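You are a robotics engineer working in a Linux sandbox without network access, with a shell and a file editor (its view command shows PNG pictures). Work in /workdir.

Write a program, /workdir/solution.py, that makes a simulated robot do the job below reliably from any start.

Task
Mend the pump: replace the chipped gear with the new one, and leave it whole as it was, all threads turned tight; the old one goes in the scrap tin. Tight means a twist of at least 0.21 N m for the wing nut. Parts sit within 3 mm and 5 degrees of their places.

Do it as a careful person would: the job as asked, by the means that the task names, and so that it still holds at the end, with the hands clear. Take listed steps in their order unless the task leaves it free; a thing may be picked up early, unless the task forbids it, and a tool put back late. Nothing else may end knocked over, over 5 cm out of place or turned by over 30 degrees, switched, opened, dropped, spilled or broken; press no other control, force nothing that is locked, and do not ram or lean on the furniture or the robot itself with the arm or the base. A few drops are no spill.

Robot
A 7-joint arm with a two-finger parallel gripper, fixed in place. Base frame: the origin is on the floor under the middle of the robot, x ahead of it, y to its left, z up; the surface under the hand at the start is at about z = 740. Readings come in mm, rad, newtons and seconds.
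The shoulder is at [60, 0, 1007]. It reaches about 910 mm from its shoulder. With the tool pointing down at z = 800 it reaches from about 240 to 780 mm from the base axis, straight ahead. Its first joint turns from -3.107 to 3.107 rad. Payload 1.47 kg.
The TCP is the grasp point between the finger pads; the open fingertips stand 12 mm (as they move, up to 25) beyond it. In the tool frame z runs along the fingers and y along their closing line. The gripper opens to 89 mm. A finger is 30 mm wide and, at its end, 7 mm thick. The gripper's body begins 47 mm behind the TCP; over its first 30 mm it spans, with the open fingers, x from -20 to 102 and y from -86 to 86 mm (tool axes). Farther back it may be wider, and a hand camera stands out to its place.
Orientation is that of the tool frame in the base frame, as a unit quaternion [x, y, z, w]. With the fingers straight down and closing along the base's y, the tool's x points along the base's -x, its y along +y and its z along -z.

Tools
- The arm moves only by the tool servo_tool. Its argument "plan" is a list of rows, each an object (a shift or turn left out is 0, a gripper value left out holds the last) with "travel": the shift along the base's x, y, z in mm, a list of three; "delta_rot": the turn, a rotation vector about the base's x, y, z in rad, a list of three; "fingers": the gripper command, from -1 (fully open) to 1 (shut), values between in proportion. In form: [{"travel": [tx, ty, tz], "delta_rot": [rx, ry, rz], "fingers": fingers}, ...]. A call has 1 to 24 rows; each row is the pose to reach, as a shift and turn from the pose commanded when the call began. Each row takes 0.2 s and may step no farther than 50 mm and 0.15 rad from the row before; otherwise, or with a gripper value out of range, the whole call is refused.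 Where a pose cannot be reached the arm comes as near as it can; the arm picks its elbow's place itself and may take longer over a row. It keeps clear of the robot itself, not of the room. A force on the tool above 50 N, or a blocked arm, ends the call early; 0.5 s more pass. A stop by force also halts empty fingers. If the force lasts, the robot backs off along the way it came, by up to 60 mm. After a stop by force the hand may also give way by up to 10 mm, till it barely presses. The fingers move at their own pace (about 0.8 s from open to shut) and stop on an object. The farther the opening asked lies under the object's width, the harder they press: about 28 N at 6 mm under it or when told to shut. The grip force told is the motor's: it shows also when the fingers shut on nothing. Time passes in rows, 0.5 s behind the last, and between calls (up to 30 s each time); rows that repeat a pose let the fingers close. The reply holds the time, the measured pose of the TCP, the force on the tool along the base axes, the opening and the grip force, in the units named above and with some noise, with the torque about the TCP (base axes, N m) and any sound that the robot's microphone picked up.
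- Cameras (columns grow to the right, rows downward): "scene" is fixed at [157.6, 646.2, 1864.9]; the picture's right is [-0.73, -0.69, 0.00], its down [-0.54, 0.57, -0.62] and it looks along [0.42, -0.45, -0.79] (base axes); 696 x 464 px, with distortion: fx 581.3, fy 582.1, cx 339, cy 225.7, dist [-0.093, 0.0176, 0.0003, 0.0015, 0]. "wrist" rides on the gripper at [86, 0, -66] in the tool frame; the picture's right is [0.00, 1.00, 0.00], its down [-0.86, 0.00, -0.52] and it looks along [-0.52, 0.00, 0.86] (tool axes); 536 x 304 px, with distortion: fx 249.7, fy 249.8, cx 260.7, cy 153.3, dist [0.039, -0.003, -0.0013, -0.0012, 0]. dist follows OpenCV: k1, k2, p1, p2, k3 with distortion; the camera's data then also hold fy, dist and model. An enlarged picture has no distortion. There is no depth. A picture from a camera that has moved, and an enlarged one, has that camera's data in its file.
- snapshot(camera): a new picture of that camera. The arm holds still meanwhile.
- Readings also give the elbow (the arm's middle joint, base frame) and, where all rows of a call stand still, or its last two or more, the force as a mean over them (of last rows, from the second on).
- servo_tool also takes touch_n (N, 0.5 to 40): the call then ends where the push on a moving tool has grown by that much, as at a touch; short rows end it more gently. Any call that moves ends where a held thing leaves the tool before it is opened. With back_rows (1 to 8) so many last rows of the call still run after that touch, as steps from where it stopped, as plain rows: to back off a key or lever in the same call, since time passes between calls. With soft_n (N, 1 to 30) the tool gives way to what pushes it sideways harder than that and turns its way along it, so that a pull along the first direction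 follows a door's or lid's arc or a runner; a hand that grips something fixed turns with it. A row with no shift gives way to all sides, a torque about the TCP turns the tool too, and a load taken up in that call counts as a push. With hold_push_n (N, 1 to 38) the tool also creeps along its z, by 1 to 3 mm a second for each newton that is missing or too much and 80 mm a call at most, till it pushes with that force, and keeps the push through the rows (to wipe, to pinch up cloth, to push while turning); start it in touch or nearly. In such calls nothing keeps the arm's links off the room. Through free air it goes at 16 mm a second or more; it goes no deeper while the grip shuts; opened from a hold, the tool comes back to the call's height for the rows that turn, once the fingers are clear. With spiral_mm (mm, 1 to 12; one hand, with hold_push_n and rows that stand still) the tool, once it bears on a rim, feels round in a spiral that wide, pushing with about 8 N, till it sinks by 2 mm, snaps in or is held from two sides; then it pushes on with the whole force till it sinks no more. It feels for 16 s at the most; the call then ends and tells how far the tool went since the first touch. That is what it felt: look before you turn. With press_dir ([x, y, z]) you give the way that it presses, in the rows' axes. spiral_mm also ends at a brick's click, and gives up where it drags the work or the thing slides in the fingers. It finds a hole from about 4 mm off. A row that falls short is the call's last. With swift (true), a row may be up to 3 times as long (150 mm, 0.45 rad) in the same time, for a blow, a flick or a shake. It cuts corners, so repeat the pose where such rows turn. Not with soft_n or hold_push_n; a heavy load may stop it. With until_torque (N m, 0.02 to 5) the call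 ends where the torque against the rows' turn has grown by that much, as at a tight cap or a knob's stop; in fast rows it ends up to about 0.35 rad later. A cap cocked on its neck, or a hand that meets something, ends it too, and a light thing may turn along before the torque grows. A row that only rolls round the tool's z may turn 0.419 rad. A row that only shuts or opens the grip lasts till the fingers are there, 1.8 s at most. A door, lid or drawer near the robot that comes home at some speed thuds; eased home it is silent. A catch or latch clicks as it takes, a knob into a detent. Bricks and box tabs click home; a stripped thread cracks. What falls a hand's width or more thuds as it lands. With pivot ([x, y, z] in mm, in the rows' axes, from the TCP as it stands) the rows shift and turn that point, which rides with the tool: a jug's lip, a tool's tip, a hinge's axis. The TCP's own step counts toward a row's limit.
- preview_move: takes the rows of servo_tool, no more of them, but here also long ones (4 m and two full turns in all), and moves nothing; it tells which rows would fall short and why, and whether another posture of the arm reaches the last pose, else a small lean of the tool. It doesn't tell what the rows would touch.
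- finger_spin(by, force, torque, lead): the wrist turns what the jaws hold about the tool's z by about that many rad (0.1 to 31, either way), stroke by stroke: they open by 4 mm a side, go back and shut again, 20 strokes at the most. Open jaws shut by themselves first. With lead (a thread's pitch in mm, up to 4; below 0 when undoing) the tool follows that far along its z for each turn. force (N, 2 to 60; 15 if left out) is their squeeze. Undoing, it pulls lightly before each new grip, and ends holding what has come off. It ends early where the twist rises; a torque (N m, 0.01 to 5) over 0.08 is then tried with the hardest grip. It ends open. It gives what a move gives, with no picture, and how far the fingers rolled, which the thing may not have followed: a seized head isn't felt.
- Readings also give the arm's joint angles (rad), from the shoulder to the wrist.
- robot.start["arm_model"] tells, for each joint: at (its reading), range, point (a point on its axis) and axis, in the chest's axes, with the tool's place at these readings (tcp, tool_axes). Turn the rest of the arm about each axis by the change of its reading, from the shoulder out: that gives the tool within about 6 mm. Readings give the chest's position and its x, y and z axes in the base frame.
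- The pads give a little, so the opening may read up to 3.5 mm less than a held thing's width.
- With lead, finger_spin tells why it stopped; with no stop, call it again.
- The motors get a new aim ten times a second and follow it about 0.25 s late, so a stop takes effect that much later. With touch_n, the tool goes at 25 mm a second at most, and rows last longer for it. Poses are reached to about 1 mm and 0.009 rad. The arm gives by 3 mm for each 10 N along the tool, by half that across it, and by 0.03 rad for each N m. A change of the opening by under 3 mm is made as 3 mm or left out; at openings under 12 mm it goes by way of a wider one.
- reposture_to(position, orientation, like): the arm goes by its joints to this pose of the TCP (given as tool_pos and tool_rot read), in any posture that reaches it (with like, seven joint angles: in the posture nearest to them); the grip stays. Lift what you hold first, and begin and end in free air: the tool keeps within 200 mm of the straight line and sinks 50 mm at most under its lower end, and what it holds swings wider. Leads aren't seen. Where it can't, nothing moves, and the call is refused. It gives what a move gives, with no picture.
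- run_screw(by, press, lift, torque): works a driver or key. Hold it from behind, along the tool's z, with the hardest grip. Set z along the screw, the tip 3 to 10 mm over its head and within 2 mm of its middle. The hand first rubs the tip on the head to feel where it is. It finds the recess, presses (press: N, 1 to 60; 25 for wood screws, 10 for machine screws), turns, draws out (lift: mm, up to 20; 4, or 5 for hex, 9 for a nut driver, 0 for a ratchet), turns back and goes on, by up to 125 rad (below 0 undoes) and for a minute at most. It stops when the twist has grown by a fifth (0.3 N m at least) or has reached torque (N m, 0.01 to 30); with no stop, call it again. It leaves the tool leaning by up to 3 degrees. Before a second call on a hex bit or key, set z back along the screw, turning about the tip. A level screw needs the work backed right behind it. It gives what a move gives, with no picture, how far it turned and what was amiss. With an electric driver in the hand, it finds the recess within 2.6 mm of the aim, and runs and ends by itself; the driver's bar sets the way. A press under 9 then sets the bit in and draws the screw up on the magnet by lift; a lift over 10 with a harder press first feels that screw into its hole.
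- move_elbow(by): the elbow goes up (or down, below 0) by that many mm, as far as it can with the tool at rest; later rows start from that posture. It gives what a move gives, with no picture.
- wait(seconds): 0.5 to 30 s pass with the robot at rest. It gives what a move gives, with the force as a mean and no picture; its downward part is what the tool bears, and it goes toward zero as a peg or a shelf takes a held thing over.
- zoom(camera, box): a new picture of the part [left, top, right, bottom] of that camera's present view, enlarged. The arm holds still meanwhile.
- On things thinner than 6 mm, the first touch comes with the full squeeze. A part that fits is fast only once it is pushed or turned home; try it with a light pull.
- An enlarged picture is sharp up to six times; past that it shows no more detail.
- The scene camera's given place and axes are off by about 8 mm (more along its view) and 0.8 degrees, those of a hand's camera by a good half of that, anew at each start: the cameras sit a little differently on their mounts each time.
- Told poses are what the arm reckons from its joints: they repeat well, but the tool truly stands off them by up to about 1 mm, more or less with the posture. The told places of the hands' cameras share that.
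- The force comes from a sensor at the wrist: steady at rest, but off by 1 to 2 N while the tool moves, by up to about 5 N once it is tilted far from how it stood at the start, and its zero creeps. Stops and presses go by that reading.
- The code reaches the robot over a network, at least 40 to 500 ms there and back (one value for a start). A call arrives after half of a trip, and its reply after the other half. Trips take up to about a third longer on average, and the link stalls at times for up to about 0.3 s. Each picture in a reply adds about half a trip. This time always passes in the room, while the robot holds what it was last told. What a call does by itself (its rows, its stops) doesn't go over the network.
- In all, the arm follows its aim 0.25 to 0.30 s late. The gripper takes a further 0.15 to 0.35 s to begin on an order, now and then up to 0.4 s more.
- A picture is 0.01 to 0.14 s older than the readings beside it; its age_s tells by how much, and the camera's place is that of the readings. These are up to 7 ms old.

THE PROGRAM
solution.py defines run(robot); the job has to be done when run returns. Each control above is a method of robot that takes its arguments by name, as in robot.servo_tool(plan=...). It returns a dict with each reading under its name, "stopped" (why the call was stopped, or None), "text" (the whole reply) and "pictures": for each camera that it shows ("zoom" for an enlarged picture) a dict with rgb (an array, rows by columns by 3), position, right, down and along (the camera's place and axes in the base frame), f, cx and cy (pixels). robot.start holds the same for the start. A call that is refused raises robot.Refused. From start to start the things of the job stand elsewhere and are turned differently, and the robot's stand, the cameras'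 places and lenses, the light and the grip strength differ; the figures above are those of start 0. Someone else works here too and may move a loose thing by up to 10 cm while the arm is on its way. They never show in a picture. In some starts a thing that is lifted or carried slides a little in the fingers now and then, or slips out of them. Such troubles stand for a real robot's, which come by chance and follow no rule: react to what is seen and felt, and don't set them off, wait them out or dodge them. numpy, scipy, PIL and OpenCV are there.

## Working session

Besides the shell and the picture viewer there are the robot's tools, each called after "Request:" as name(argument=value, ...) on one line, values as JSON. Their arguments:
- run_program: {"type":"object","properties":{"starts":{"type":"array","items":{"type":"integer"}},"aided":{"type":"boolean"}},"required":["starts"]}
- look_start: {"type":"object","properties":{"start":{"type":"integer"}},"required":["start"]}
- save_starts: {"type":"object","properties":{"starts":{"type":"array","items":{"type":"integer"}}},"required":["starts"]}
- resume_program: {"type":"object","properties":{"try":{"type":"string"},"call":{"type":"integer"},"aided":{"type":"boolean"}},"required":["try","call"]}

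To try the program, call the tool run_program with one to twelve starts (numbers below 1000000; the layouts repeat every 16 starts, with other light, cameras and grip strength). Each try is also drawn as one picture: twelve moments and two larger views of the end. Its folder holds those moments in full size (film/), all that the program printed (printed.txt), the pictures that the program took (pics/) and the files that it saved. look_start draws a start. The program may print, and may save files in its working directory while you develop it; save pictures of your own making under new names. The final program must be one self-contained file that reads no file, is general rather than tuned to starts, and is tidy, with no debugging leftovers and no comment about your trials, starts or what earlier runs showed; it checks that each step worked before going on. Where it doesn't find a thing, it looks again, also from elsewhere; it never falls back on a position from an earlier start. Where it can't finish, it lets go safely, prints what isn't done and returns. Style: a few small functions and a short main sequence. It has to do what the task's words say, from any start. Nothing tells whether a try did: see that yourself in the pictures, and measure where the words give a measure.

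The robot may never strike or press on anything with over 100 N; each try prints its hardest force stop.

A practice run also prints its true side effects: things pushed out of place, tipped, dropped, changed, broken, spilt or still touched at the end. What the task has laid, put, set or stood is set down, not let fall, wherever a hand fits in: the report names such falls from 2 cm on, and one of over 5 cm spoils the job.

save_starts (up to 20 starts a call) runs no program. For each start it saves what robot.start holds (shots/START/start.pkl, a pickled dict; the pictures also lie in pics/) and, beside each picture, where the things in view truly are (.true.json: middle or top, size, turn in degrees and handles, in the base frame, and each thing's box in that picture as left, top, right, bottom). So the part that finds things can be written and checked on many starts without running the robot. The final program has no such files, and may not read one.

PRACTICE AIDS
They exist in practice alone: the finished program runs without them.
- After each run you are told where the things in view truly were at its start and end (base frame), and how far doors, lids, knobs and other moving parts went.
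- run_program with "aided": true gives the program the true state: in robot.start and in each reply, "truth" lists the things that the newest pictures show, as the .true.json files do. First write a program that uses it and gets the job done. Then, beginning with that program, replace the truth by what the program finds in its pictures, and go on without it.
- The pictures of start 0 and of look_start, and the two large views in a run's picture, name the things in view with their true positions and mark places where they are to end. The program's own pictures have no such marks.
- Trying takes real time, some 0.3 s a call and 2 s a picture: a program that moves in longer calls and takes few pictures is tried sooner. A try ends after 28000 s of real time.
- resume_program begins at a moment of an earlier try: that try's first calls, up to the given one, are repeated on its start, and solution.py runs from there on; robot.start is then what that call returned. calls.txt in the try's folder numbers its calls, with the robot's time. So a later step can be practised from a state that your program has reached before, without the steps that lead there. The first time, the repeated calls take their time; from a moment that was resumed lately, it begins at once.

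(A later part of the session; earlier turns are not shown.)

```bash
cd /workdir; cat src/skills.py
```

```text
from finding import *


# ---------------------------------------------------------------- choosing a pose for the hand

SPARE = 16                                      # how much wider than a part the fingers open
ROUGH = 100                                     # what it costs to fetch a part first and grip it anew

Plan = namedtuple("Plan", "cost goal width")


def hand_boxes(gap):
    """Low and high corners of boxes round one half of the hand, in the tool frame."""
    y, tip = gap / 2, reach(gap)
    return np.array([[(-15, y, tip - 12), (15, y + 7, tip)], [(-15, y, tip - 40), (15, y + 14, tip - 12)],
                     [(-20, y, -47), (20, y + 40, tip - 40)], [(-20, -1, -77), (102, 86, -47)],
                     [(-50, -1, -300), (105, 86, -77)]])


def hand_corners(width):
    """All corners of the hand, open round a part of that width and shut on it."""
    boxes = np.vstack([hand_boxes(width), hand_boxes(width + SPARE)])
    corners = np.array([corner for low, high in boxes for corner in product(*zip(low, high))])
    return np.vstack([corners, corners * [1, -1, 1]])


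def strain(bench, part, goal):
    """What it costs the arm to get there. A state that was tried before costs more."""
    lean, twist = np.hypot(*goal[4:]), goal[3] - bearing(goal) + PI
    if overreach(goal) > 0 or lean > 1.25 or abs(twist) > 2.85 - lean:
        return np.inf
    return (3 * abs(wrap(goal[3] - bench.side(part))) + 100 * max(lean - 0.6, 0) * abs(np.cos(twist))
            + 10 * max(overreach(backed(goal, 45)) - 10, 0)
            + sum(100 * np.exp(-distance(goal, other) / 15) for other in bench.tried))


def crowding(bench, tool, width, obstacles, floor):
    """What it costs for the hand to come so near to the obstacles' points, the pump and the floor."""
    boxes, corners = hand_boxes(width + SPARE), carry(tool, hand_corners(width))
    if corners[:, 2].min() < floor:
        return np.inf
    local = carry(inverse(tool), obstacles)
    local[:, 1] = abs(local[:, 1])
    clear = np.maximum(boxes[:, 0] - local[:, None], local[:, None] - boxes[:, 1]).max(2).min(1)
    return (0.2 * (np.maximum(3 - clear, 0) ** 2).sum() + 10 * (clear < 0).sum()
            + 40 * BODY.contains(carry(inverse(bench.pump.pose), corners)).sum())


def easiest(bench, part, options, floor):
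    """Of the (cost, tool pose, width) options the one that the arm reaches best without touching anything."""
    obstacles = np.vstack([carry(where, shape.points[::2]) for shape, where in bench.things(part)] + bench.bumps)
    best = Plan(np.inf, None, None)
    for cost, tool, width in sorted(options, key=lambda option: option[0]):
        if cost >= best.cost:
            break
        goal = wound(state_of(tool, 0))
        cost += strain(bench, part, goal)
        if cost < best.cost:
            cost += crowding(bench, tool, width, obstacles, floor)
        if cost < best.cost:
            best = Plan(cost, goal, width)
    return best


def goal_of(plan, part):
    if plan.goal is None:
        raise Setback(f"the hand can't get there with the {part.name}")
    return plan.goal


def grips_from_top(bench, part):
    """Along the axis of a part that stands. Far out the hand has to lean, which it can do about its closing line."""
    tips, width, pitches = part.rest.waist, part.rest.width, (0, -0.25, 0.25, -0.5, 0.5)
    if on_stud(bench, part):
        tips, pitches = wing_grip(bench, part) - part.pose[2, 3], [0]
    for spin, pitch in product((0, PI) if part.period > 1 else np.arange(20) * PI / 10, pitches):
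        yield 60 * abs(pitch), (part.pose @ pose(UP * (tips + 7 * abs(pitch)), spin) @ pose(turn=(0, pitch, 0))
                                @ pose((-8 * np.sign(pitch), 0, reach(width))) @ FLIP), width


def grips_from_side(bench, part):
    """Across the axis of a tumbled part, leaning towards its top, so that the hand can then stand it up."""
    rest, axis, waist = part.rest, part.pose[:3, 2], carry(part.pose, UP * part.rest.waist)
    line = part.pose[:3, 0] if rest.tilt == 180 else axis
    spins = np.arange(12) * PI / 6 if rest.tilt == 180 and not part.period else (0, PI)
    pitches = np.arange(-1.0 if part is bench.cover else -0.5, 0.3, 0.25)
    for spin, pitch, aside, depth in product(spins, pitches, (6, 2), range(3, 9)):
        tool = (pose(waist, np.arctan2(line[1], line[0]) + spin) @ pose(turn=(0, pitch, 0)) @ FLIP
                @ pose((aside, 0, depth - reach(rest.width))))
        gain = tilt_of(part.pose) - np.arctan2(axis @ tool[:3, 0], -axis @ tool[:3, 2]) % (2 * PI)
        yield 400 * abs(axis @ tool[:3, 1]) - (90 if rest.tilt > 90 else 30) * gain - 1.5 * depth - aside, tool, rest.width


def rough_grips(part):
    """From any side, on whatever of the part gets between the pads, best where they meet it face to face."""
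    points, line = carry(part.pose, part.shape.points), part.pose[:3, 0 if part.period > 1 else 2]
    for spin, pitch, aside in product(np.arange(24) * PI / 12, np.arange(-3, 4) * 0.3, (0, -10, 10)):
        frame = (pose(part.middle, np.arctan2(line[1], line[0]) + spin) @ pose(turn=(0, pitch, 0)) @ FLIP
                 @ pose((aside, 0, 0)))
        local = carry(inverse(frame), points)
        local = local[abs(local[:, 0]) < 15]
        for tip in local[:, 2].min() + np.array([6, 9, 12, 16, 22, 30]):
            caught = local[local[:, 2] < tip]
            low, high = caught[:, 1].min(), caught[:, 1].max()
            ends = np.array([caught[abs(caught[:, 1] - y) < 0.7].mean(0) for y in (low, high)])
            margin, width = min(tip - ends[:, 2].max(), 15 - abs(ends[:, 0]).max()), high - low
            if 2 < width < 89 - SPARE:
                cost = 20 * max(5 - margin, 0) + 150 * np.hypot(*(ends[0] - ends[1])[::2]) / width + 40 * abs(pitch)
                yield ROUGH + cost + abs(aside), frame @ pose((0, (low + high) / 2, tip - reach(width))), width


def plan_grip(bench, part):
    """Settle how to grip the part where it is, and return the hand's state for that."""
    floor = part.shape.lowest(part.pose)
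    plan = proper = easiest(bench, part, (grips_from_side if part.tumbled else grips_from_top)(bench, part), floor)
    if proper.cost > ROUGH and not part.seated and not on_stud(bench, part):
        plan = min(proper, easiest(bench, part, rough_grips(part), floor), key=lambda plan: plan.cost)
    bench.tried.append(goal_of(plan, part))
    part.width, part.rough = plan.width, plan is not proper
    return plan.goal


def plan_rest(bench, spots, righting):
    """The hand's state for setting the held part on one of the spots; with righting, as upright as it goes."""
    part, held, options = bench.held, FLIP @ bench.in_hand, []
    corners, upright = hand_corners(part.width), -np.arctan2(held[0, 2], held[2, 2])
    for pitch in np.arange(-12, 13) / 10 + wrap(upright, 0.1):
        tool = pose(turn=(0, pitch, 0)) @ FLIP
        lying = tool @ bench.in_hand
        drop = max(part.shape.lowest(lying) + 0.5 - carry(tool, corners)[:, 2].min(), 0)
        tool[:3, 3] = np.r_[-part.shape.middle(lying)[:2], drop - part.shape.lowest(lying)]
        cost = 80 * abs(tilt_of(lying) - np.radians(part.rest.via)) * righting + 20 * abs(pitch) + 3 * drop
        options += [(cost + 0.1 * apart(spot, spots[0]), pose(spot, yaw + yaw_of(bench.pump.pose)) @ tool, part.width)
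                    for spot, yaw in product(spots, np.arange(12) * PI / 6) if drop < 12]
    return goal_of(easiest(bench, part, options, spots[0][2]), part)


# ---------------------------------------------------------------- taking and putting down

def feel_obstacle(bench):
    """Press a little on what has stopped a fingertip, tell from the torque where that is, and draw back."""
    hand, before = bench.hand, bench.hand.reading
    hand.move(backed(hand.aim, -3), settle=2)
    force, torque = (np.subtract(hand.reading[key], before[key]) for key in ("ft_force", "wrist_torque"))
    if force @ force > 10:
        x, y, _ = np.cross(force, 1000 * torque) @ hand.tool[:3, :3] / (force @ force)
        bench.bumps.append(carry(hand.tool, (x, y, reach(hand.gap))) + lathe((3, 0), (7, 0), (5, -4)))
    hand.move(backed(hand.aim, 20))


def grasp(bench, part):
    """Look at the part from above and again from close by, and shut the fingers on it."""
    far = bench.find(part)
    goal, before = plan_grip(bench, part), part.pose
    clear = max(part.shape.highest(part.pose) - backed(goal, -reach(part.width))[2] + 10, 24)
    bench.travel(drawn_in(backed(goal, clear + 45)), part.width + SPARE)
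    bench.move(backed(goal, clear + 10))
    seen = bench.sight(part, FAIR, far)
    change, shift = part.pose @ inverse(before), part.middle - part.shape.middle(before)
    if not seen or np.linalg.norm(shift) > 12 or Rotation.from_matrix(change[:3, :3]).magnitude() > 0.35:
        raise Setback(f"the {part.name} has moved")
    goal = goal + np.r_[shift, 0, 0, 0] if part.tumbled or part.rough else state_of(change @ tool_pose(goal), goal[3])
    bench.move(backed(goal, clear))
    if bench.move(goal, step=5, settle=1, touch_n=5) and np.linalg.norm((bench.hand.now - goal)[:3]) > 3:
        feel_obstacle(bench)
        raise Setback(f"something is in the way at the {part.name}")
    bench.move(0)
    if abs(bench.hand.gap - part.width) > (0.4 * part.width if part.rough else 2.5):
        raise Setback(f"the fingers missed the {part.name}")


def take(bench, part):
    """Grip the part, free it and lift it."""
    grasp(bench, part)
    if on_stud(bench, part):
        unscrew(bench, part)
    start, rise = bench.hand.aim, 8 + part.slide * bench.at_seat(part, part.pose)
    bench.in_hand = inverse(bench.hand.tool) @ part.pose
    if not part.rough:
        bench.in_hand[1, 3] = 0                 # the fingers have centred it
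    bench.held, part.seated = part, False
    if bench.move(raised(start, rise), step=5, touch_n=30 if part is bench.cap else 12):
        bench.move(start, step=3, touch_n=20)
        let_go(bench)
        raise Setback(f"the {part.name} is stuck")
    bench.move(drawn_in(raised(bench.hand.aim, 25)))
    bench.inspect()


def held_straight(bench):
    return not bench.held.rough and tilt_of(FLIP @ bench.in_hand) < 0.12


def let_go(bench):
    part = bench.held
    part.pose = bench.hand.tool @ bench.in_hand
    part.felt, bench.held = held_straight(bench) and tilt_of(part.pose) < 0.08, None
    bench.move(bench.hand.gap + SPARE, bench.hand.aim, backed(bench.hand.aim, 36), step=18)


def set_down(bench, spots, righting):
    """Lower the held part on one of the spots till it touches, and let go."""
    goal = plan_rest(bench, spots, righting)
    bench.travel(drawn_in(raised(goal, 45)))
    bench.move(raised(goal, 18))
    if not bench.move(raised(goal, -22), step=3, touch_n=3):
        raise Setback("there is nothing to set it on")
    let_go(bench)


def park(bench):
    set_down(bench, [bench.free_spot(bench.held)], righting=True)


# ---------------------------------------------------------------- wing nuts

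THREAD = 6.3                                    # how high over its seat a nut begins to bite


def on_stud(bench, part):
    return part in bench.nuts and any(bench.at_seat(nut, part.pose) for nut in bench.nuts)


def wing_grip(bench, nut):
    """The fingertips' height on the wings of a nut on its stud: they have to shut above the stud's end."""
    return max(nut.pose[2, 3] + nut.rest.waist, bench.pump.pose[2, 3] + 65.3)


def is_fast(bench):
    """Whether what the fingers hold withstands a light pull."""
    hand, before = bench.hand, bench.hand.now[2]
    bench.move(raised(hand.aim, 3), settle=1)
    risen = hand.now[2] - before
    bench.move(raised(hand.aim, -3))
    return risen < 1.5


def stroke(bench, nut, way, **options):
    """Turn the gripped nut by about half a turn, off (1) or on (-1), after a new grip if the wrist needs it."""
    hand = bench.hand
    end = bearing(hand.aim) - 3 + 1.6 * way
    if (end - hand.aim[3]) * way < 0.5:
        grip = state((*nut.pose[:2, 3], wing_grip(bench, nut) + reach(nut.width)), hand.aim[3])
        again = rolled(grip, -way * PI)
        bench.move(14, raised(grip, 12), raised(again, 12), again, again, 0)
        if abs(hand.gap - nut.width) > 1.5:
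            raise Setback("the fingers missed the wings")
    start = hand.aim[3]
    stopped = bench.move(rolled(hand.aim, end - start), **options)
    turned = hand.aim[3] - start
    nut.pose = pose(nut.pose[:3, 3] + UP * turned / (2 * PI), yaw_of(nut.pose) + turned)      # 1 mm pitch
    return stopped


def unscrew(bench, nut):
    for _ in range(20):
        stroke(bench, nut, 1)
        if nut.pose[2, 3] > (bench.pump.pose @ nut.seat)[2, 3] + 4 and not is_fast(bench):
            return
    raise Setback("the wing nut doesn't come off")


def tighten(bench):
    """Turn on in small steps till the twist is well over 0.21 N m. Returns whether it got there."""
    twists = [0.0]
    for _ in range(14):
        bench.move(rolled(bench.hand.aim, -0.05), settle=1)
        twists.append(bench.hand.reading["wrist_torque"][2])
        if min(twists[-2:]) > 0.3:
            return True
    return False


def screw_on(bench, nut):
    """Turn the held nut, which rests on its stud, down tight."""
    bench.held, nut.pose = None, bench.hand.tool @ bench.in_hand
    tight, caught = (bench.pump.pose @ nut.seat)[2, 3], False
    for _ in range(24):
        if not caught:
            nut.pose[2, 3] = tight + THREAD
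        if stroke(bench, nut, -1, until_torque=0.15, roll=0.4 if nut.pose[2, 3] > tight + 2 else 0.2) and tighten(bench):
            nut.seat = pose(nut.seat[:3, 3], bench.hand.now[3] - yaw_of(bench.pump.pose))
            bench.held, bench.in_hand = nut, inverse(bench.hand.tool) @ bench.pump.pose @ nut.seat
            return
        caught = caught or is_fast(bench)
    raise Setback("the wing nut doesn't get tight")


# ---------------------------------------------------------------- fitting

def mesh(bench, view):
    """Turn the gears' seat so that their teeth fall between those of the drive gear."""
    starts = [bench.pump.pose @ pose((18, 0, 14.3), k * PI / 20) for k in range(4)]
    fits = [fit(DRIVE, where, [view], [0.3, 0.3, 0, 0, 0, 0.2], 2)[0] for where in starts]
    drive = max(fits, key=lambda where: score(DRIVE, where, view))
    bench.old.seat = bench.new.seat = pose(bench.new.seat[:3, 3], PI / 10 - yaw_of(inverse(bench.pump.pose) @ drive))


def locate_pump(bench):
    """Look at the pump, and so at the seats of all its parts."""
    for part in bench.parts:
        if part.pose is None:                   # it has fallen, and may lie on the pump and hide it
            bench.find(part)
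    pump, height = bench.pump, bench.pump.pose[2, 3]
    pump.shape = bench.assembly()
    view = bench.find(pump)
    if not pump.felt:
        pump.pose[2, 3], pump.felt = height, True
        view = bench.find(pump)
    if not bench.cover.seated:
        mesh(bench, view)
    bench.place_parts()


def push_in(bench, goal, short):
    """Lower the held part towards the goal, feeling for the way if it stops more than short mm above it."""
    hand, part = bench.hand, bench.held
    sway = 4 / part.shape.radius

    def arrives(slack=0.0):
        if not bench.move(np.r_[hand.aim[:2], goal[2] - 8, hand.aim[3:]], step=4, touch_n=4):
            raise Setback(f"the {part.name} missed its seat")
        return hand.now[2] - goal[2] < short + slack

    arrives()                                   # a first stop may be no more than a jolt
    if arrives():
        return
    for _ in range(2):
        bench.move(settle=2, hold_push_n=8, spiral_mm=3)
        if arrives(1.5):
            return
        bench.move(rolled(hand.aim, sway), rolled(hand.aim, -sway), hand.aim, roll=sway / 4, hold_push_n=4)
        if arrives(1.5):
            return
    bench.move(raised(hand.aim, part.slide + 8), step=6)
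    raise Setback(f"the {part.name} doesn't go in")


def insert(bench, part):
    """Bring the held part over its seat and slide it down."""
    seat, above = bench.pump.pose @ part.seat, 115 - part.seat[2, 3]
    spins = np.arange(0, 2 * PI - 0.01, part.period if part in (bench.new, bench.cover) else PI / 10)
    options = [(0, seat @ pose(yaw=spin) @ inverse(bench.in_hand), part.width) for spin in spins]
    goal = goal_of(easiest(bench, part, options, seat[2, 3] - 9), part)
    target = tool_pose(goal) @ bench.in_hand
    bench.travel(raised(goal, above))
    bench.inspect()
    goal = state_of(target @ inverse(bench.in_hand), goal[3])
    bench.move(raised(goal, above - 5))
    push_in(bench, goal, 8 if part in (bench.cap, *bench.nuts) else 3.5)


def snap_on(bench):
    for force in (10, 15, 20):
        bench.move(raised(bench.hand.aim, -14), step=2, touch_n=force)
    if not is_fast(bench):
        raise Setback("the cap doesn't hold")
    bench.move(raised(bench.hand.aim, -8), step=2, touch_n=12)
```

```bash
cd /workdir; cat src/job.py; cat dev/dbg.py dev/drop3.py dev/drop2.py
```

```text
from skills import *


# ---------------------------------------------------------------- the job

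AHEAD = np.array([600.0, 150.0, 750.0])         # where the search for the pump begins


def align(shape, views, where, correction, shift):
    """Fit the pump's pose and the camera's mount to the views, starting with both shifted alike in the first view.
    Returns the poorest view's score, the pose and the mount's correction."""
    correction = correction @ pose(shift @ views[0].corrected(correction).camera[:3, :3])
    views = [view.corrected(correction) for view in views]
    where, rest = fit(shape, pose(shift) @ where, views[1:], [5, 5, 0, 0, 0, 0.05, 6, 6, 6, 0.02, 0.02, 0.02], 10)
    return min(score(shape, where, view.corrected(rest)) for view in views), where, correction @ rest


def feel_height(bench, where):
    """Touch the cap. Returns how much higher the pump stands than at that pose."""
    top = state(carry(where, (18, 0, 107 + reach(0))), bench.hand.aim[3])
    bench.travel(raised(top, 20), 0)
    if not bench.move(raised(top, -20), step=2, touch_n=2):
        raise Setback("the pump isn't where it was seen")
    height = bench.hand.now[2] - top[2]
    bench.move(raised(top, 40))
    return height


def calibrate(bench):
    """Find the pump, and from views all round it and a touch both its place and the camera's true one."""
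    pump = bench.pump
    pump.near = AHEAD
    views = [bench.find(pump)]
    for k, side in enumerate((35, -35, -35, 35)):
        yaw = bearing(pump.middle) - 0.3 - k * PI / 2
        bench.view_from(carry(pose(pump.middle, yaw), (0, side, 0)), yaw, pump.height, 10)
        views.append(bench.look(pump.middle, 75))
    fits = [align(pump.shape, views, pump.pose, pose(), shift) for shift in level([(0, 0), *circle(11, sides=6)], 0)]
    sure, where, correction = max(fits, key=lambda found: found[0])
    if sure < FAIR:
        raise Setback("the views of the pump disagree")
    _, pump.pose, correction = align(pump.shape, views, where, correction, UP * feel_height(bench, where))
    bench.correction, pump.felt = bench.correction @ correction, True
    bench.place_parts()


def survey(bench):
    """Chart the bench before the pump, and find the tin and the new gear."""
    foot = bench.below(bench.pump.middle)
    before, bench.charts = foot - np.r_[150 * unit((foot - SHOULDER)[:2]), 0], []
    for side in (130, -130):
        bench.view_from(before + [0, side, 0], bearing(before) - 0.3, 300, 70)
        bench.charts.append(bench.look().overhead(before, 340, 2.0))
    for thing in (bench.tin, bench.new):
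        thing.near = bench.below(carry(bench.pump.pose, (-170, 0, 0)))
        bench.find(thing)


def take_off(bench, part):
    locate_pump(bench)
    take(bench, part)
    park(bench)


def scrap(bench, gear):
    """Stand the gear in the tin and see that it is there."""
    tin = bench.tin

    def is_in_tin():
        bench.find(gear)
        return (np.abs(carry(inverse(tin.pose), gear.middle)) < (55, 40, 35)).all()

    bench.find(tin)
    locate_pump(bench)
    if bench.setbacks > 3 and is_in_tin():
        return
    take(bench, gear)
    bench.find(tin)
    set_down(bench, [carry(tin.pose, (x, y, 4)) for x in (0, -30, 30) for y in (0, -16, 16)], righting=False)
    if not is_in_tin():
        raise Setback("the chipped gear isn't in the tin")


def take_straight(bench, part):
    """Take the part, and stand it up and take it anew till it is held from its top."""
    for _ in range(4):
        take(bench, part)
        if held_straight(bench):
            return
        park(bench)
    raise Setback(f"the {part.name} doesn't stand up")


def put_on(bench, part):
    """Fit the part to the pump, make it fast, and see that it sits right."""
    locate_pump(bench)
    take_straight(bench, part)
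    insert(bench, part)
    if part is bench.cap:
        snap_on(bench)
    if part in bench.nuts:
        screw_on(bench, part)
    let_go(bench)
    part.seated = True
    locate_pump(bench)
    part.seated = bool(bench.see(part)) and bench.at_seat(part, part.pose, within=2.5)
    if not part.seated:
        raise Setback(f"the {part.name} doesn't sit right")


def free_hand(bench):
    """After a setback: put down what is held, or else open the fingers and draw them back."""
    hand = bench.hand
    if bench.held:
        park(bench)
    else:
        hand.move(min(hand.gap + SPARE, 89), hand.aim, drawn_in(backed(hand.aim, 40)))


def persist(bench, step, *arguments):
    """Do a step, again after each setback. Returns whether it worked."""
    bench.tried, bench.bumps = [], []
    for bench.setbacks in range(16):
        try:
            if bench.setbacks:
                free_hand(bench)
            step(bench, *arguments)
            return True
        except (Setback, bench.hand.robot.Refused) as setback:
            print(f"Setback: {setback}.")
    return False


def run(robot):
    bench = Bench(robot)
    bench.hand.unfold(state(HOME, 0))
    outer = [bench.cap, bench.pulley, *bench.nuts, bench.cover]
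    steps = ([("find the pump", calibrate), ("find the tin and the new gear", survey)]
             + [(f"take off the {part.name}", take_off, part) for part in outer]
             + [("put the chipped gear in the tin", scrap, bench.old)]
             + [(f"fit the {part.name}", put_on, part) for part in [bench.new, *outer[::-1]]])
    while steps and persist(bench, *steps[0][1:]):
        steps.pop(0)
    persist(bench, free_hand)
    bench.hand.move(drawn_in(raised(bench.hand.aim, 80)))
    print("Not done: " + ", ".join(step[0] for step in steps) + "." if steps else "The pump is mended.")
import pickle, time, traceback, builtins
LOG = open('log.txt', 'w', buffering=1)
def log(*a): builtins.print(*a, file=LOG)
def print(*a): builtins.print(*a); log('!!', *a)
def brief(r):
    s = '; '.join(l for l in r['text'].split('\n') if not l.startswith(('chest', 'elbow', 'joint angles', 'tool_rot', 'joints allow', 'mean force')))
    for a, b in (('ft_force', 'F'), ('wrist_torque', 'T'), ('finger_gap', 'gap'), ('finger_force', 'gf'), ('tool_pos', 'p'), ('clock: ', ''), ('the force on the tool changed by as much as was asked', 'touch'), ("the commanded pose now lies on the row's line, as far along as the tool got", 'online')): s = s.replace(a, b)
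    return s
_call = Hand.call
COUNT = [0, 0]; TRUTH = []; DBG = {}
def call(self, control, **k):
    r = _call(self, control, **k); COUNT[0] += 1
    if r.get('truth'): TRUTH[:] = r['truth']
    if control not in ('zoom', 'snapshot'):
        n = self.now
        log('#%d' % COUNT[0], control.replace('servo_tool', ''), {a: b for a, b in k.items() if a not in ('plan', 'position', 'orientation', 'like')} or '', brief(r), 'yaw %.0f lean %.0f' % (np.degrees(n[3]), np.degrees(np.hypot(*n[4:]))), 'j', ' '.join('%.1f' % q for q in self.reading['joint angles']))
    else:
        COUNT[1] += 1; pic = r['pictures']['zoom']; b = DBG.get('bench')
        log('#%d' % COUNT[0], 'zoom d%03d' % COUNT[1])
        pickle.dump(dict(pic=pic, truth=r.get('truth'), last={k: v for k, v in self.reading.items() if k != 'pictures'}, correction=b.correction, state=snap(b)), open('d%03d.pkl' % COUNT[1], 'wb'))
    return r
Hand.call = call
_send = Hand.send
def send(self, rows, options):
    t = _send(self, rows, options); off = (self.now - rows[-1][0])[:3]
    if not t and 'hold_push_n' not in options and np.linalg.norm(off) > 1.5: log('    OFF %.1f' % np.linalg.norm(off), off.round(1))
    return t
Hand.send = send
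KEYS = ['cap', 'pulley', 'nut0', 'nut1', 'cover', 'old', 'new', 'pump', 'tin']
def snap(b):
    ts = b.parts + [b.pump, b.tin]
    return dict(pose={k: t.pose for k, t in zip(KEYS, ts)}, felt={k: t.felt for k, t in zip(KEYS, ts)}, seated={k: t.seated for k, t in zip(KEYS, b.parts)}, held=KEYS[ts.index(b.held)] if b.held else None, in_hand=b.in_hand)
NAMES = {'shaft cap': 'yellow shaft cap', 'pulley': 'belt pulley', 'cover': 'pump cover', 'pump': 'pump body'}
def versus(thing, where):
    m = thing.shape.middle(where) if thing.name != 'pump' else carry(where, (0, 0, 32))
    s = '%s at %s yaw %.1f tilt %.1f' % (thing.name, m.round(1), np.degrees(yaw_of(where)), np.degrees(tilt_of(where)))
    ts = sorted([t for t in TRUTH if t['name'] == NAMES.get(thing.name, thing.name)], key=lambda t: np.linalg.norm(m - t['centre']))
    return s + (' | err %s yaw %s tilt %s' % ((m - ts[0]['centre']).round(1), ts[0]['yaw'], ts[0]['tilt']) if ts else '')
def wrap_method(name, after):
    f = getattr(Bench, name)
    def g(self, *a, **k):
        DBG['bench'] = self; t = time.process_time(); r = f(self, *a, **k); after(self, r, time.process_time() - t, *a); return r
    setattr(Bench, name, g)
wrap_method('__init__', lambda *a: None)
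def _ref(b, r, t, thing, where, views, felt=False):
    if DBG.get('rec') is None: log('    REFINE%d%s %.2f' % (len(views), 'f' * bool(felt), r[0]), versus(thing, r[1]))
    else: DBG['rec'].append((round(float(r[0]), 2), int(np.degrees(tilt_of(r[1])))))
wrap_method('refine', _ref)
_recognise = Bench.recognise
def recognise(b, thing, view, centre, half, *a):
    DBG['rec'] = []; t = time.process_time(); r = _recognise(b, thing, view, centre, half, *a); rec = sorted(DBG.pop('rec'), reverse=True)[:4]
    log('    RECOG %.2f' % r[0], thing.name, centre.round(), rec, '%.1fs' % (time.process_time() - t), versus(thing, r[1]) if r[0] > FAIR else ''); return r
Bench.recognise = recognise
wrap_method('inspect', lambda b, r, t: log('    INHAND', b.in_hand[:3, 3].round(1), 'pitch %.1f' % np.degrees(np.arctan2(b.in_hand[0, 2], -b.in_hand[2, 2])), versus(b.held, b.hand.tool @ b.in_hand)))
wrap_method('free_spot', lambda b, r, t, p: log('    SPOT', r.round(), '%.1fs' % t))
wrap_method('place_parts', lambda b, r, t: log('    PUMP', versus(b.pump, b.pump.pose), b.correction[:3, 3].round(1), 'gear %.1f' % np.degrees(yaw_of(b.new.seat))))
_plan_grip = plan_grip
def plan_grip(bench, part):
    t = time.process_time(); g = _plan_grip(bench, part); h = inverse(part.pose) @ tool_pose(g)
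    log('    GRIP', 'rough' if part.rough else 'proper', 'w %.1f' % part.width, 'tip', carry(h, UP * reach(part.width)).round(), 'line', h[:3, 1].round(1), 'lean %.0f' % np.degrees(np.hypot(*g[4:])), '%.1fs' % (time.process_time() - t)); return g
_feel = feel_obstacle
def feel_obstacle(bench):
    n = len(bench.bumps); _feel(bench); log('    BUMP', [carry(inverse(bench.hand.tool), b.mean(0)).round() for b in bench.bumps[n:]])
_persist = persist
def persist(bench, step, *a):
    log('=====', step.__name__, *[x.name for x in a]); return _persist(bench, step, *a)
_run = run
def run(robot):
    try: _run(robot)
    except Exception: log(traceback.format_exc()); raise
def toss(bench, part, rng, k):
    """let a part fall from over the pump, as a slip would"""
    seat = bench.pump.pose @ part.seat
    goal = easiest(bench, part, [(0, seat @ pose(yaw=spin) @ inverse(bench.in_hand), part.width) for spin in np.arange(0, 6, PI if part is bench.cover else PI / 4)], seat[2, 3] - 9).goal
    shift = rng.normal(0, [4, 15, 30][k % 3], 2)
    goal = raised(goal, 115 - part.seat[2, 3] + rng.uniform(0, 15)) + np.r_[shift, 0, 0, 0, 0]
    bench.travel(drawn_in(goal)); log('TOSS', part.name, shift.round())
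    part.near, part.pose, bench.held = bench.below(goal), None, None
    bench.move(bench.hand.gap + 20, bench.hand.aim, bench.hand.aim)
def again(bench, part, rng, k):
    locate_pump(bench); take_straight(bench, part)
    toss(bench, part, rng, k) if k < 3 else park(bench)
def _persist(bench, step, *arguments):
    bench.tried, bench.bumps = [], []
    for bench.setbacks in range(8):
        try:
            if bench.setbacks: free_hand(bench)
            step(bench, *arguments); return True
        except (Setback, bench.hand.robot.Refused) as setback: print(f"Setback: {setback}.")
    return False
def _run(robot):
    bench = Bench(robot); rng = np.random.default_rng(int(robot.start['pictures']['wrist']['rgb'].sum()))
    bench.hand.unfold(state(HOME, 0))
    persist(bench, calibrate); persist(bench, survey)
    for part in (bench.cap, bench.pulley, *bench.nuts, bench.cover, bench.old):
        if part in (bench.nuts[1], bench.cover):
            persist(bench, take_off, part); continue
        for k in range(4):
            log('===== again', part.name, k)
            if not _persist(bench, again, part, rng, k):
                print('FAILED', part.name, k); _persist(bench, free_hand)
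                bench.view_from(bench.pump.middle, 0, 230, 70); bench.look()
                if part.pose is None: part.pose = pose((0, 0, 0))
                break
def toss(bench, part, rng, k):
    """let the cover fall from over the pump, as a slip would"""
    seat = bench.pump.pose @ part.seat
    goal = easiest(bench, [(0, seat @ pose(yaw=spin) @ inverse(bench.in_hand)) for spin in (0, PI)], part, seat[2, 3] - 9)[1]
    shift = rng.normal(0, [2, 20, 40][k % 3], 2)
    goal = raised(goal, rng.uniform(75, 92)) + np.r_[shift, 0, rng.normal(0, 0.3) * (k % 3 > 0), 0, 0]
    bench.travel(drawn_in(goal)); log('TOSS', part.name, shift.round())
    part.near, part.pose, bench.held = bench.below(goal), None, None
    bench.move(bench.hand.gap + 20, bench.hand.aim, bench.hand.aim)
def again(bench, part, rng, k):
    locate_pump(bench); take_straight(bench, part); toss(bench, part, rng, k)
def _persist(bench, step, *arguments):
    hand = bench.hand; bench.tried = []
    for bench.setbacks in range(7):
        try:
            if bench.setbacks: free_hand(bench)
            if abs(hand.reading["joint angles"][2]) > 0.6:
                bench.travel(eased(state(HOME, hand.aim[3]))); hand.unfold(hand.aim)
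            step(bench, *arguments); return True
        except (Setback, hand.robot.Refused) as setback: print(f"Setback: {setback}.")
    return False
def _run(robot):
    bench = Bench(robot); rng = np.random.default_rng(int(robot.start['pictures']['wrist']['rgb'].sum()))
    bench.hand.unfold(state(HOME, 0))
    persist(bench, calibrate); persist(bench, survey)
    for part in (bench.cap, bench.pulley, *bench.nuts): persist(bench, take_off, part)
    for k in range(7):
        log('===== again', k)
        if not _persist(bench, again, bench.cover, rng, k): print('FAILED', k); break
    bench.view_from(bench.pump.middle, 0, 230, 70); bench.look()
```

Request:
run_program(starts=[104,105,106,107,108,109], aided=true)

```text
start 104: the program ran to its end; ended at 4217 s after 2255 calls; force stops 0; side effects: gp worn was dropped, not set down; picture: runs/026_start104/film.png
truly, at the start (base frame, mm): new gear middle [539.0, 5.0, 774.0], turned 38.0 degrees; pump cover middle [635.0, 280.0, 804.0], turned -90.0 degrees; belt pulley middle [635.0, 298.0, 828.0], turned -90.0 degrees; wing nut middle [635.0, 332.0, 813.0], turned -90.0 degrees; wing nut middle [635.0, 228.0, 813.0], turned -90.0 degrees; yellow shaft cap middle [635.0, 298.0, 851.0], turned -90.0 degrees; tin top [740.0, 30.0, 756.0], turned -90.0 degrees; pump body middle [635.0, 280.0, 784.0], turned -90.0 degrees
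truly, at the end (base frame, mm): drive gear middle [370.0, 476.0, 783.0], turned -174.0 degrees; new gear middle [539.0, 5.0, 774.0], turned 38.0 degrees; pump cover middle [381.0, 6.0, 750.0], turned -90.0 degrees; belt pulley middle [440.0, 155.0, 754.0], turned -17.0 degrees; wing nut middle [551.0, 125.0, 761.0], turned 150.0 degrees; yellow shaft cap middle [461.0, 304.0, 748.0], turned -8.0 degrees; chipped gear middle [637.0, 264.0, 799.0], turned -66.0 degrees; tin top [740.0, 30.0, 756.0], turned -90.0 degrees; pump body middle [635.0, 280.0, 784.0], turned -90.0 degrees; pump parts board middle [675.0, 280.0, 751.0], turned -90.0 degrees
Setback: the shaft cap has moved.
Setback: the hand can't get there with the shaft cap.
Setback: the shaft cap has moved.
Setback: the fingers missed the wing nut.
Setback: something is in the way at the wing nut.
Setback: the wing nut slipped out of the fingers.
Setback: the fingers missed the wing nut.
Setback: the fingers missed the wing nut.
Setback: the fingers missed the wing nut.
Setback: the chipped gear isn't to be seen.
Setback: the chipped gear isn't to be seen.
Setback: the chipped gear isn't to be seen.
Setback: the chipped gear isn't to be seen.
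Setback: the chipped gear isn't to be seen.
Setback: the chipped gear isn't to be seen.
Setback: the chipped gear has moved.
Setback: the chipped gear isn't to be seen.
Setback: the chipped gear isn't to be seen.
Setback: the chipped gear isn't to be seen.

start 105: the program ran to its end; ended at 1946 s after 1047 calls; force stops 1, the hardest at 50 N; side effects: none; picture: runs/026_start105/film.png
truly, at the start (base frame, mm): new gear middle [511.0, -129.0, 774.0], turned -90.0 degrees; pump cover middle [585.0, 130.0, 804.0], turned -90.0 degrees; belt pulley middle [585.0, 148.0, 828.0], turned -90.0 degrees; wing nut middle [585.0, 182.0, 813.0], turned -90.0 degrees; wing nut middle [585.0, 78.0, 813.0], turned -90.0 degrees; yellow shaft cap middle [585.0, 148.0, 851.0], turned -90.0 degrees; tin top [690.0, -120.0, 756.0], turned -90.0 degrees; pump body middle [585.0, 130.0, 784.0], turned -90.0 degrees; pump parts board middle [625.0, 130.0, 751.0], turned -90.0 degrees
truly, at the end (base frame, mm): drive gear middle [584.0, 148.0, 809.0], turned -95.0 degrees; new gear middle [511.0, -129.0, 774.0], turned -90.0 degrees; wing nut middle [430.0, 54.0, 749.0], turned 30.0 degrees; wing nut middle [499.0, -26.0, 761.0], turned 90.0 degrees; yellow shaft cap middle [529.0, 294.0, 760.0], turned -130.0 degrees; chipped gear middle [560.0, 393.0, 774.0], turned -54.0 degrees; tin top [690.0, -120.0, 756.0], turned -90.0 degrees; pump body middle [584.0, 130.0, 784.0], turned -90.0 degrees; pump parts board middle [625.0, 130.0, 751.0], turned -90.0 degrees; gear pump leaflet middle [895.0, 130.0, 873.0], turned -90.0 degrees
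Setback: the fingers missed the wing nut.
Setback: something is in the way at the wing nut.
Setback: the arm stopped: stopped in row 1: the held thing left the tool; the commanded pose is now the measured one.
Setback: the fingers missed the wing nut.
Setback: the arm stopped: stopped in row 1: the force on the tool passed its limit at 50 N (the readings are from after the stop); the commanded pose is now the measured one.
Setback: the wing nut slipped out of the fingers.

start 106: the program ran to its end; ended at 1458 s after 832 calls; force stops 0; side effects: gp worn was dropped, not set down; picture: runs/026_start106/film.png
truly, at the start (base frame, mm): new gear middle [550.0, -71.0, 774.0], turned -21.0 degrees; pump cover middle [585.0, 180.0, 804.0], turned -90.0 degrees; belt pulley middle [585.0, 198.0, 828.0], turned -90.0 degrees; wing nut middle [585.0, 232.0, 813.0], turned -90.0 degrees; wing nut middle [585.0, 128.0, 813.0], turned -90.0 degrees; yellow shaft cap middle [585.0, 198.0, 851.0], turned -90.0 degrees; tin top [690.0, -70.0, 756.0], turned -90.0 degrees
truly, at the end (base frame, mm): drive gear middle [384.0, 1.0, 783.0], turned -91.0 degrees; new gear middle [550.0, -70.0, 774.0], turned -21.0 degrees; pump cover middle [404.0, 393.0, 750.0], turned -90.0 degrees; belt pulley middle [413.0, 223.0, 754.0], turned 21.0 degrees; wing nut middle [495.0, 31.0, 761.0], turned 150.0 degrees; wing nut middle [423.0, 102.0, 749.0], turned 90.0 degrees; yellow shaft cap middle [544.0, 353.0, 760.0], turned -48.0 degrees; chipped gear middle [585.0, 159.0, 792.0], turned -60.0 degrees; tin top [690.0, -69.0, 756.0], turned -90.0 degrees; pump body middle [585.0, 181.0, 784.0], turned -90.0 degrees; pump parts board middle [625.0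, 181.0, 751.0], turned -90.0 degrees; scrap tin middle [690.0, -69.0, 767.0], turned -90.0 degrees
Setback: the pulley has moved.
Setback: the pulley has moved.

start 107: the program ran to its end; ended at 1588 s after 847 calls; force stops 0; side effects: gp worn was dropped, not set down; gp pulley was dropped, not set down; gp drive was dropped, not set down; picture: runs/026_start107/film.png
truly, at the start (base frame, mm): new gear middle [516.0, 150.0, 774.0], turned -112.0 degrees; pump cover middle [585.0, 280.0, 804.0], turned -90.0 degrees; belt pulley middle [585.0, 298.0, 828.0], turned -90.0 degrees; wing nut middle [585.0, 332.0, 813.0], turned -90.0 degrees; wing nut middle [585.0, 228.0, 813.0], turned -90.0 degrees; yellow shaft cap middle [585.0, 298.0, 851.0], turned -90.0 degrees; tin top [575.0, -1.0, 756.0], turned -1.0 degrees; scrap tin middle [575.0, -1.0, 767.0], turned -1.0 degrees; pump body middle [585.0, 280.0, 784.0], turned -90.0 degrees; pump parts board middle [625.0, 280.0, 751.0], turned -90.0 degrees
truly, at the end (base frame, mm): drive gear middle [536.0, 120.0, 767.0], turned -21.0 degrees; new gear middle [508.0, 140.0, 773.0], turned -110.0 degrees; pump cover middle [383.0, 71.0, 750.0], turned -90.0 degrees; belt pulley middle [393.0, 331.0, 754.0], turned -75.0 degrees; wing nut middle [424.0, 211.0, 749.0], turned 29.0 degrees; wing nut middle [503.0, 441.0, 761.0], turned 90.0 degrees; chipped gear middle [373.0, 460.0, 762.0], turned -54.0 degrees; tin top [575.0, 0.0, 756.0], turned -1.0 degrees; pump body middle [585.0, 281.0, 784.0], turned -90.0 degrees; pump parts board middle [625.0, 281.0, 751.0], turned -90.0 degrees
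Setback: the shaft cap has moved.
Setback: the pulley slipped out of the fingers.
Setback: the pulley slipped out of the fingers.
Setback: the pulley has moved.
Setback: the wing nut slipped out of the fingers.
Setback: the chipped gear slipped out of the fingers.

start 108: the program ran to its end; ended at 2674 s after 1642 calls; force stops 0; side effects: gp worn was dropped, not set down; picture: runs/026_start108/film.png
truly, at the start (base frame, mm): new gear middle [590.0, 76.0, 774.0], turned -158.0 degrees; pump cover middle [635.0, 330.0, 804.0], turned -90.0 degrees; belt pulley middle [635.0, 348.0, 828.0], turned -90.0 degrees; wing nut middle [635.0, 382.0, 813.0], turned -90.0 degrees; wing nut middle [635.0, 278.0, 813.0], turned -90.0 degrees; yellow shaft cap middle [635.0, 348.0, 851.0], turned -90.0 degrees; tin top [740.0, 80.0, 756.0], turned -90.0 degrees
truly, at the end (base frame, mm): drive gear middle [348.0, 400.0, 780.0], turned 33.0 degrees; new gear middle [590.0, 76.0, 774.0], turned -158.0 degrees; pump cover middle [435.0, 56.0, 750.0], turned -69.0 degrees; belt pulley middle [445.0, 215.0, 754.0], turned 96.0 degrees; wing nut middle [565.0, 195.0, 761.0], turned 110.0 degrees; wing nut middle [486.0, 446.0, 749.0], turned 110.0 degrees; yellow shaft cap middle [475.0, 344.0, 748.0], turned -26.0 degrees; chipped gear middle [657.0, 317.0, 795.0], turned 107.0 degrees; tin top [740.0, 80.0, 756.0], turned -90.0 degrees; pump body middle [651.0, 333.0, 784.0], turned -68.0 degrees; pump parts board middle [675.0, 330.0, 751.0], turned -90.0 degrees; scrap tin middle [740.0, 80.0, 767.0], turned -90.0 degrees; gear pump leaflet middle [945.0, 330.0, 873.0], turned -90.0 degrees
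Setback: the arm stopped: stopped in row 5: the held thing left the tool; the commanded pose is now the measured one.
Setback: the fingers missed the wing nut.
Setback: the arm stopped: stopped in row 1: the held thing left the tool; the commanded pose is now the measured one.
Setback: the fingers missed the chipped gear.
Setback: something is in the way at the chipped gear.
Setback: the chipped gear isn't to be seen.
Setback: the chipped gear isn't to be seen.
Setback: the chipped gear isn't to be seen.
Setback: the chipped gear isn't to be seen.
Setback: the chipped gear isn't to be seen.
Setback: the chipped gear isn't to be seen.
Setback: the chipped gear isn't to be seen.
Setback: the chipped gear isn't to be seen.
FAILED chipped gear 2

start 109: the program ran to its end; ended at 2969 s after 1791 calls; force stops 0; side effects: none; picture: runs/026_start109/film.png
truly, at the start (base frame, mm): new gear middle [658.0, -43.0, 774.0], turned -100.0 degrees; pump cover middle [735.0, 130.0, 804.0], turned -90.0 degrees; belt pulley middle [735.0, 148.0, 828.0], turned -90.0 degrees; wing nut middle [735.0, 182.0, 813.0], turned -90.0 degrees; wing nut middle [735.0, 78.0, 813.0], turned -90.0 degrees; yellow shaft cap middle [735.0, 148.0, 851.0], turned -90.0 degrees; tin top [840.0, -120.0, 756.0], turned -90.0 degrees
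truly, at the end (base frame, mm): drive gear middle [735.0, 148.0, 809.0], turned -91.0 degrees; new gear middle [658.0, -43.0, 774.0], turned -100.0 degrees; pump cover middle [489.0, -127.0, 750.0], turned -90.0 degrees; belt pulley middle [558.0, 22.0, 754.0], turned 163.0 degrees; wing nut middle [678.0, -147.0, 761.0], turned 90.0 degrees; yellow shaft cap middle [568.0, 183.0, 748.0], turned -163.0 degrees; chipped gear middle [734.0, 115.0, 795.0], turned -49.0 degrees; tin top [840.0, -120.0, 756.0], turned -90.0 degrees; pump body middle [735.0, 131.0, 784.0], turned -90.0 degrees; pump parts board middle [775.0, 130.0, 751.0], turned -90.0 degrees; scrap tin middle [840.0, -120.0, 767.0], turned -90.0 degrees; gear pump leaflet middle [1049.0, 65.0, 873.0], turned -90.0 degrees
Setback: the pulley has moved.
Setback: the pulley has moved.
Setback: the pulley has moved.
Setback: the fingers missed the wing nut.
Setback: the arm stopped: stopped in row 1: the held thing left the tool; the commanded pose is now the measured one.
Setback: the fingers missed the wing nut.
Setback: the fingers missed the wing nut.
Setback: the fingers missed the wing nut.
Setback: the chipped gear isn't to be seen.
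Setback: the chipped gear isn't to be seen.
Setback: the chipped gear isn't to be seen.
Setback: the chipped gear isn't to be seen.
Setback: the chipped gear isn't to be seen.
Setback: the chipped gear isn't to be seen.
Setback: the chipped gear isn't to be seen.
Setback: the chipped gear isn't to be seen.
FAILED chipped gear 2
```

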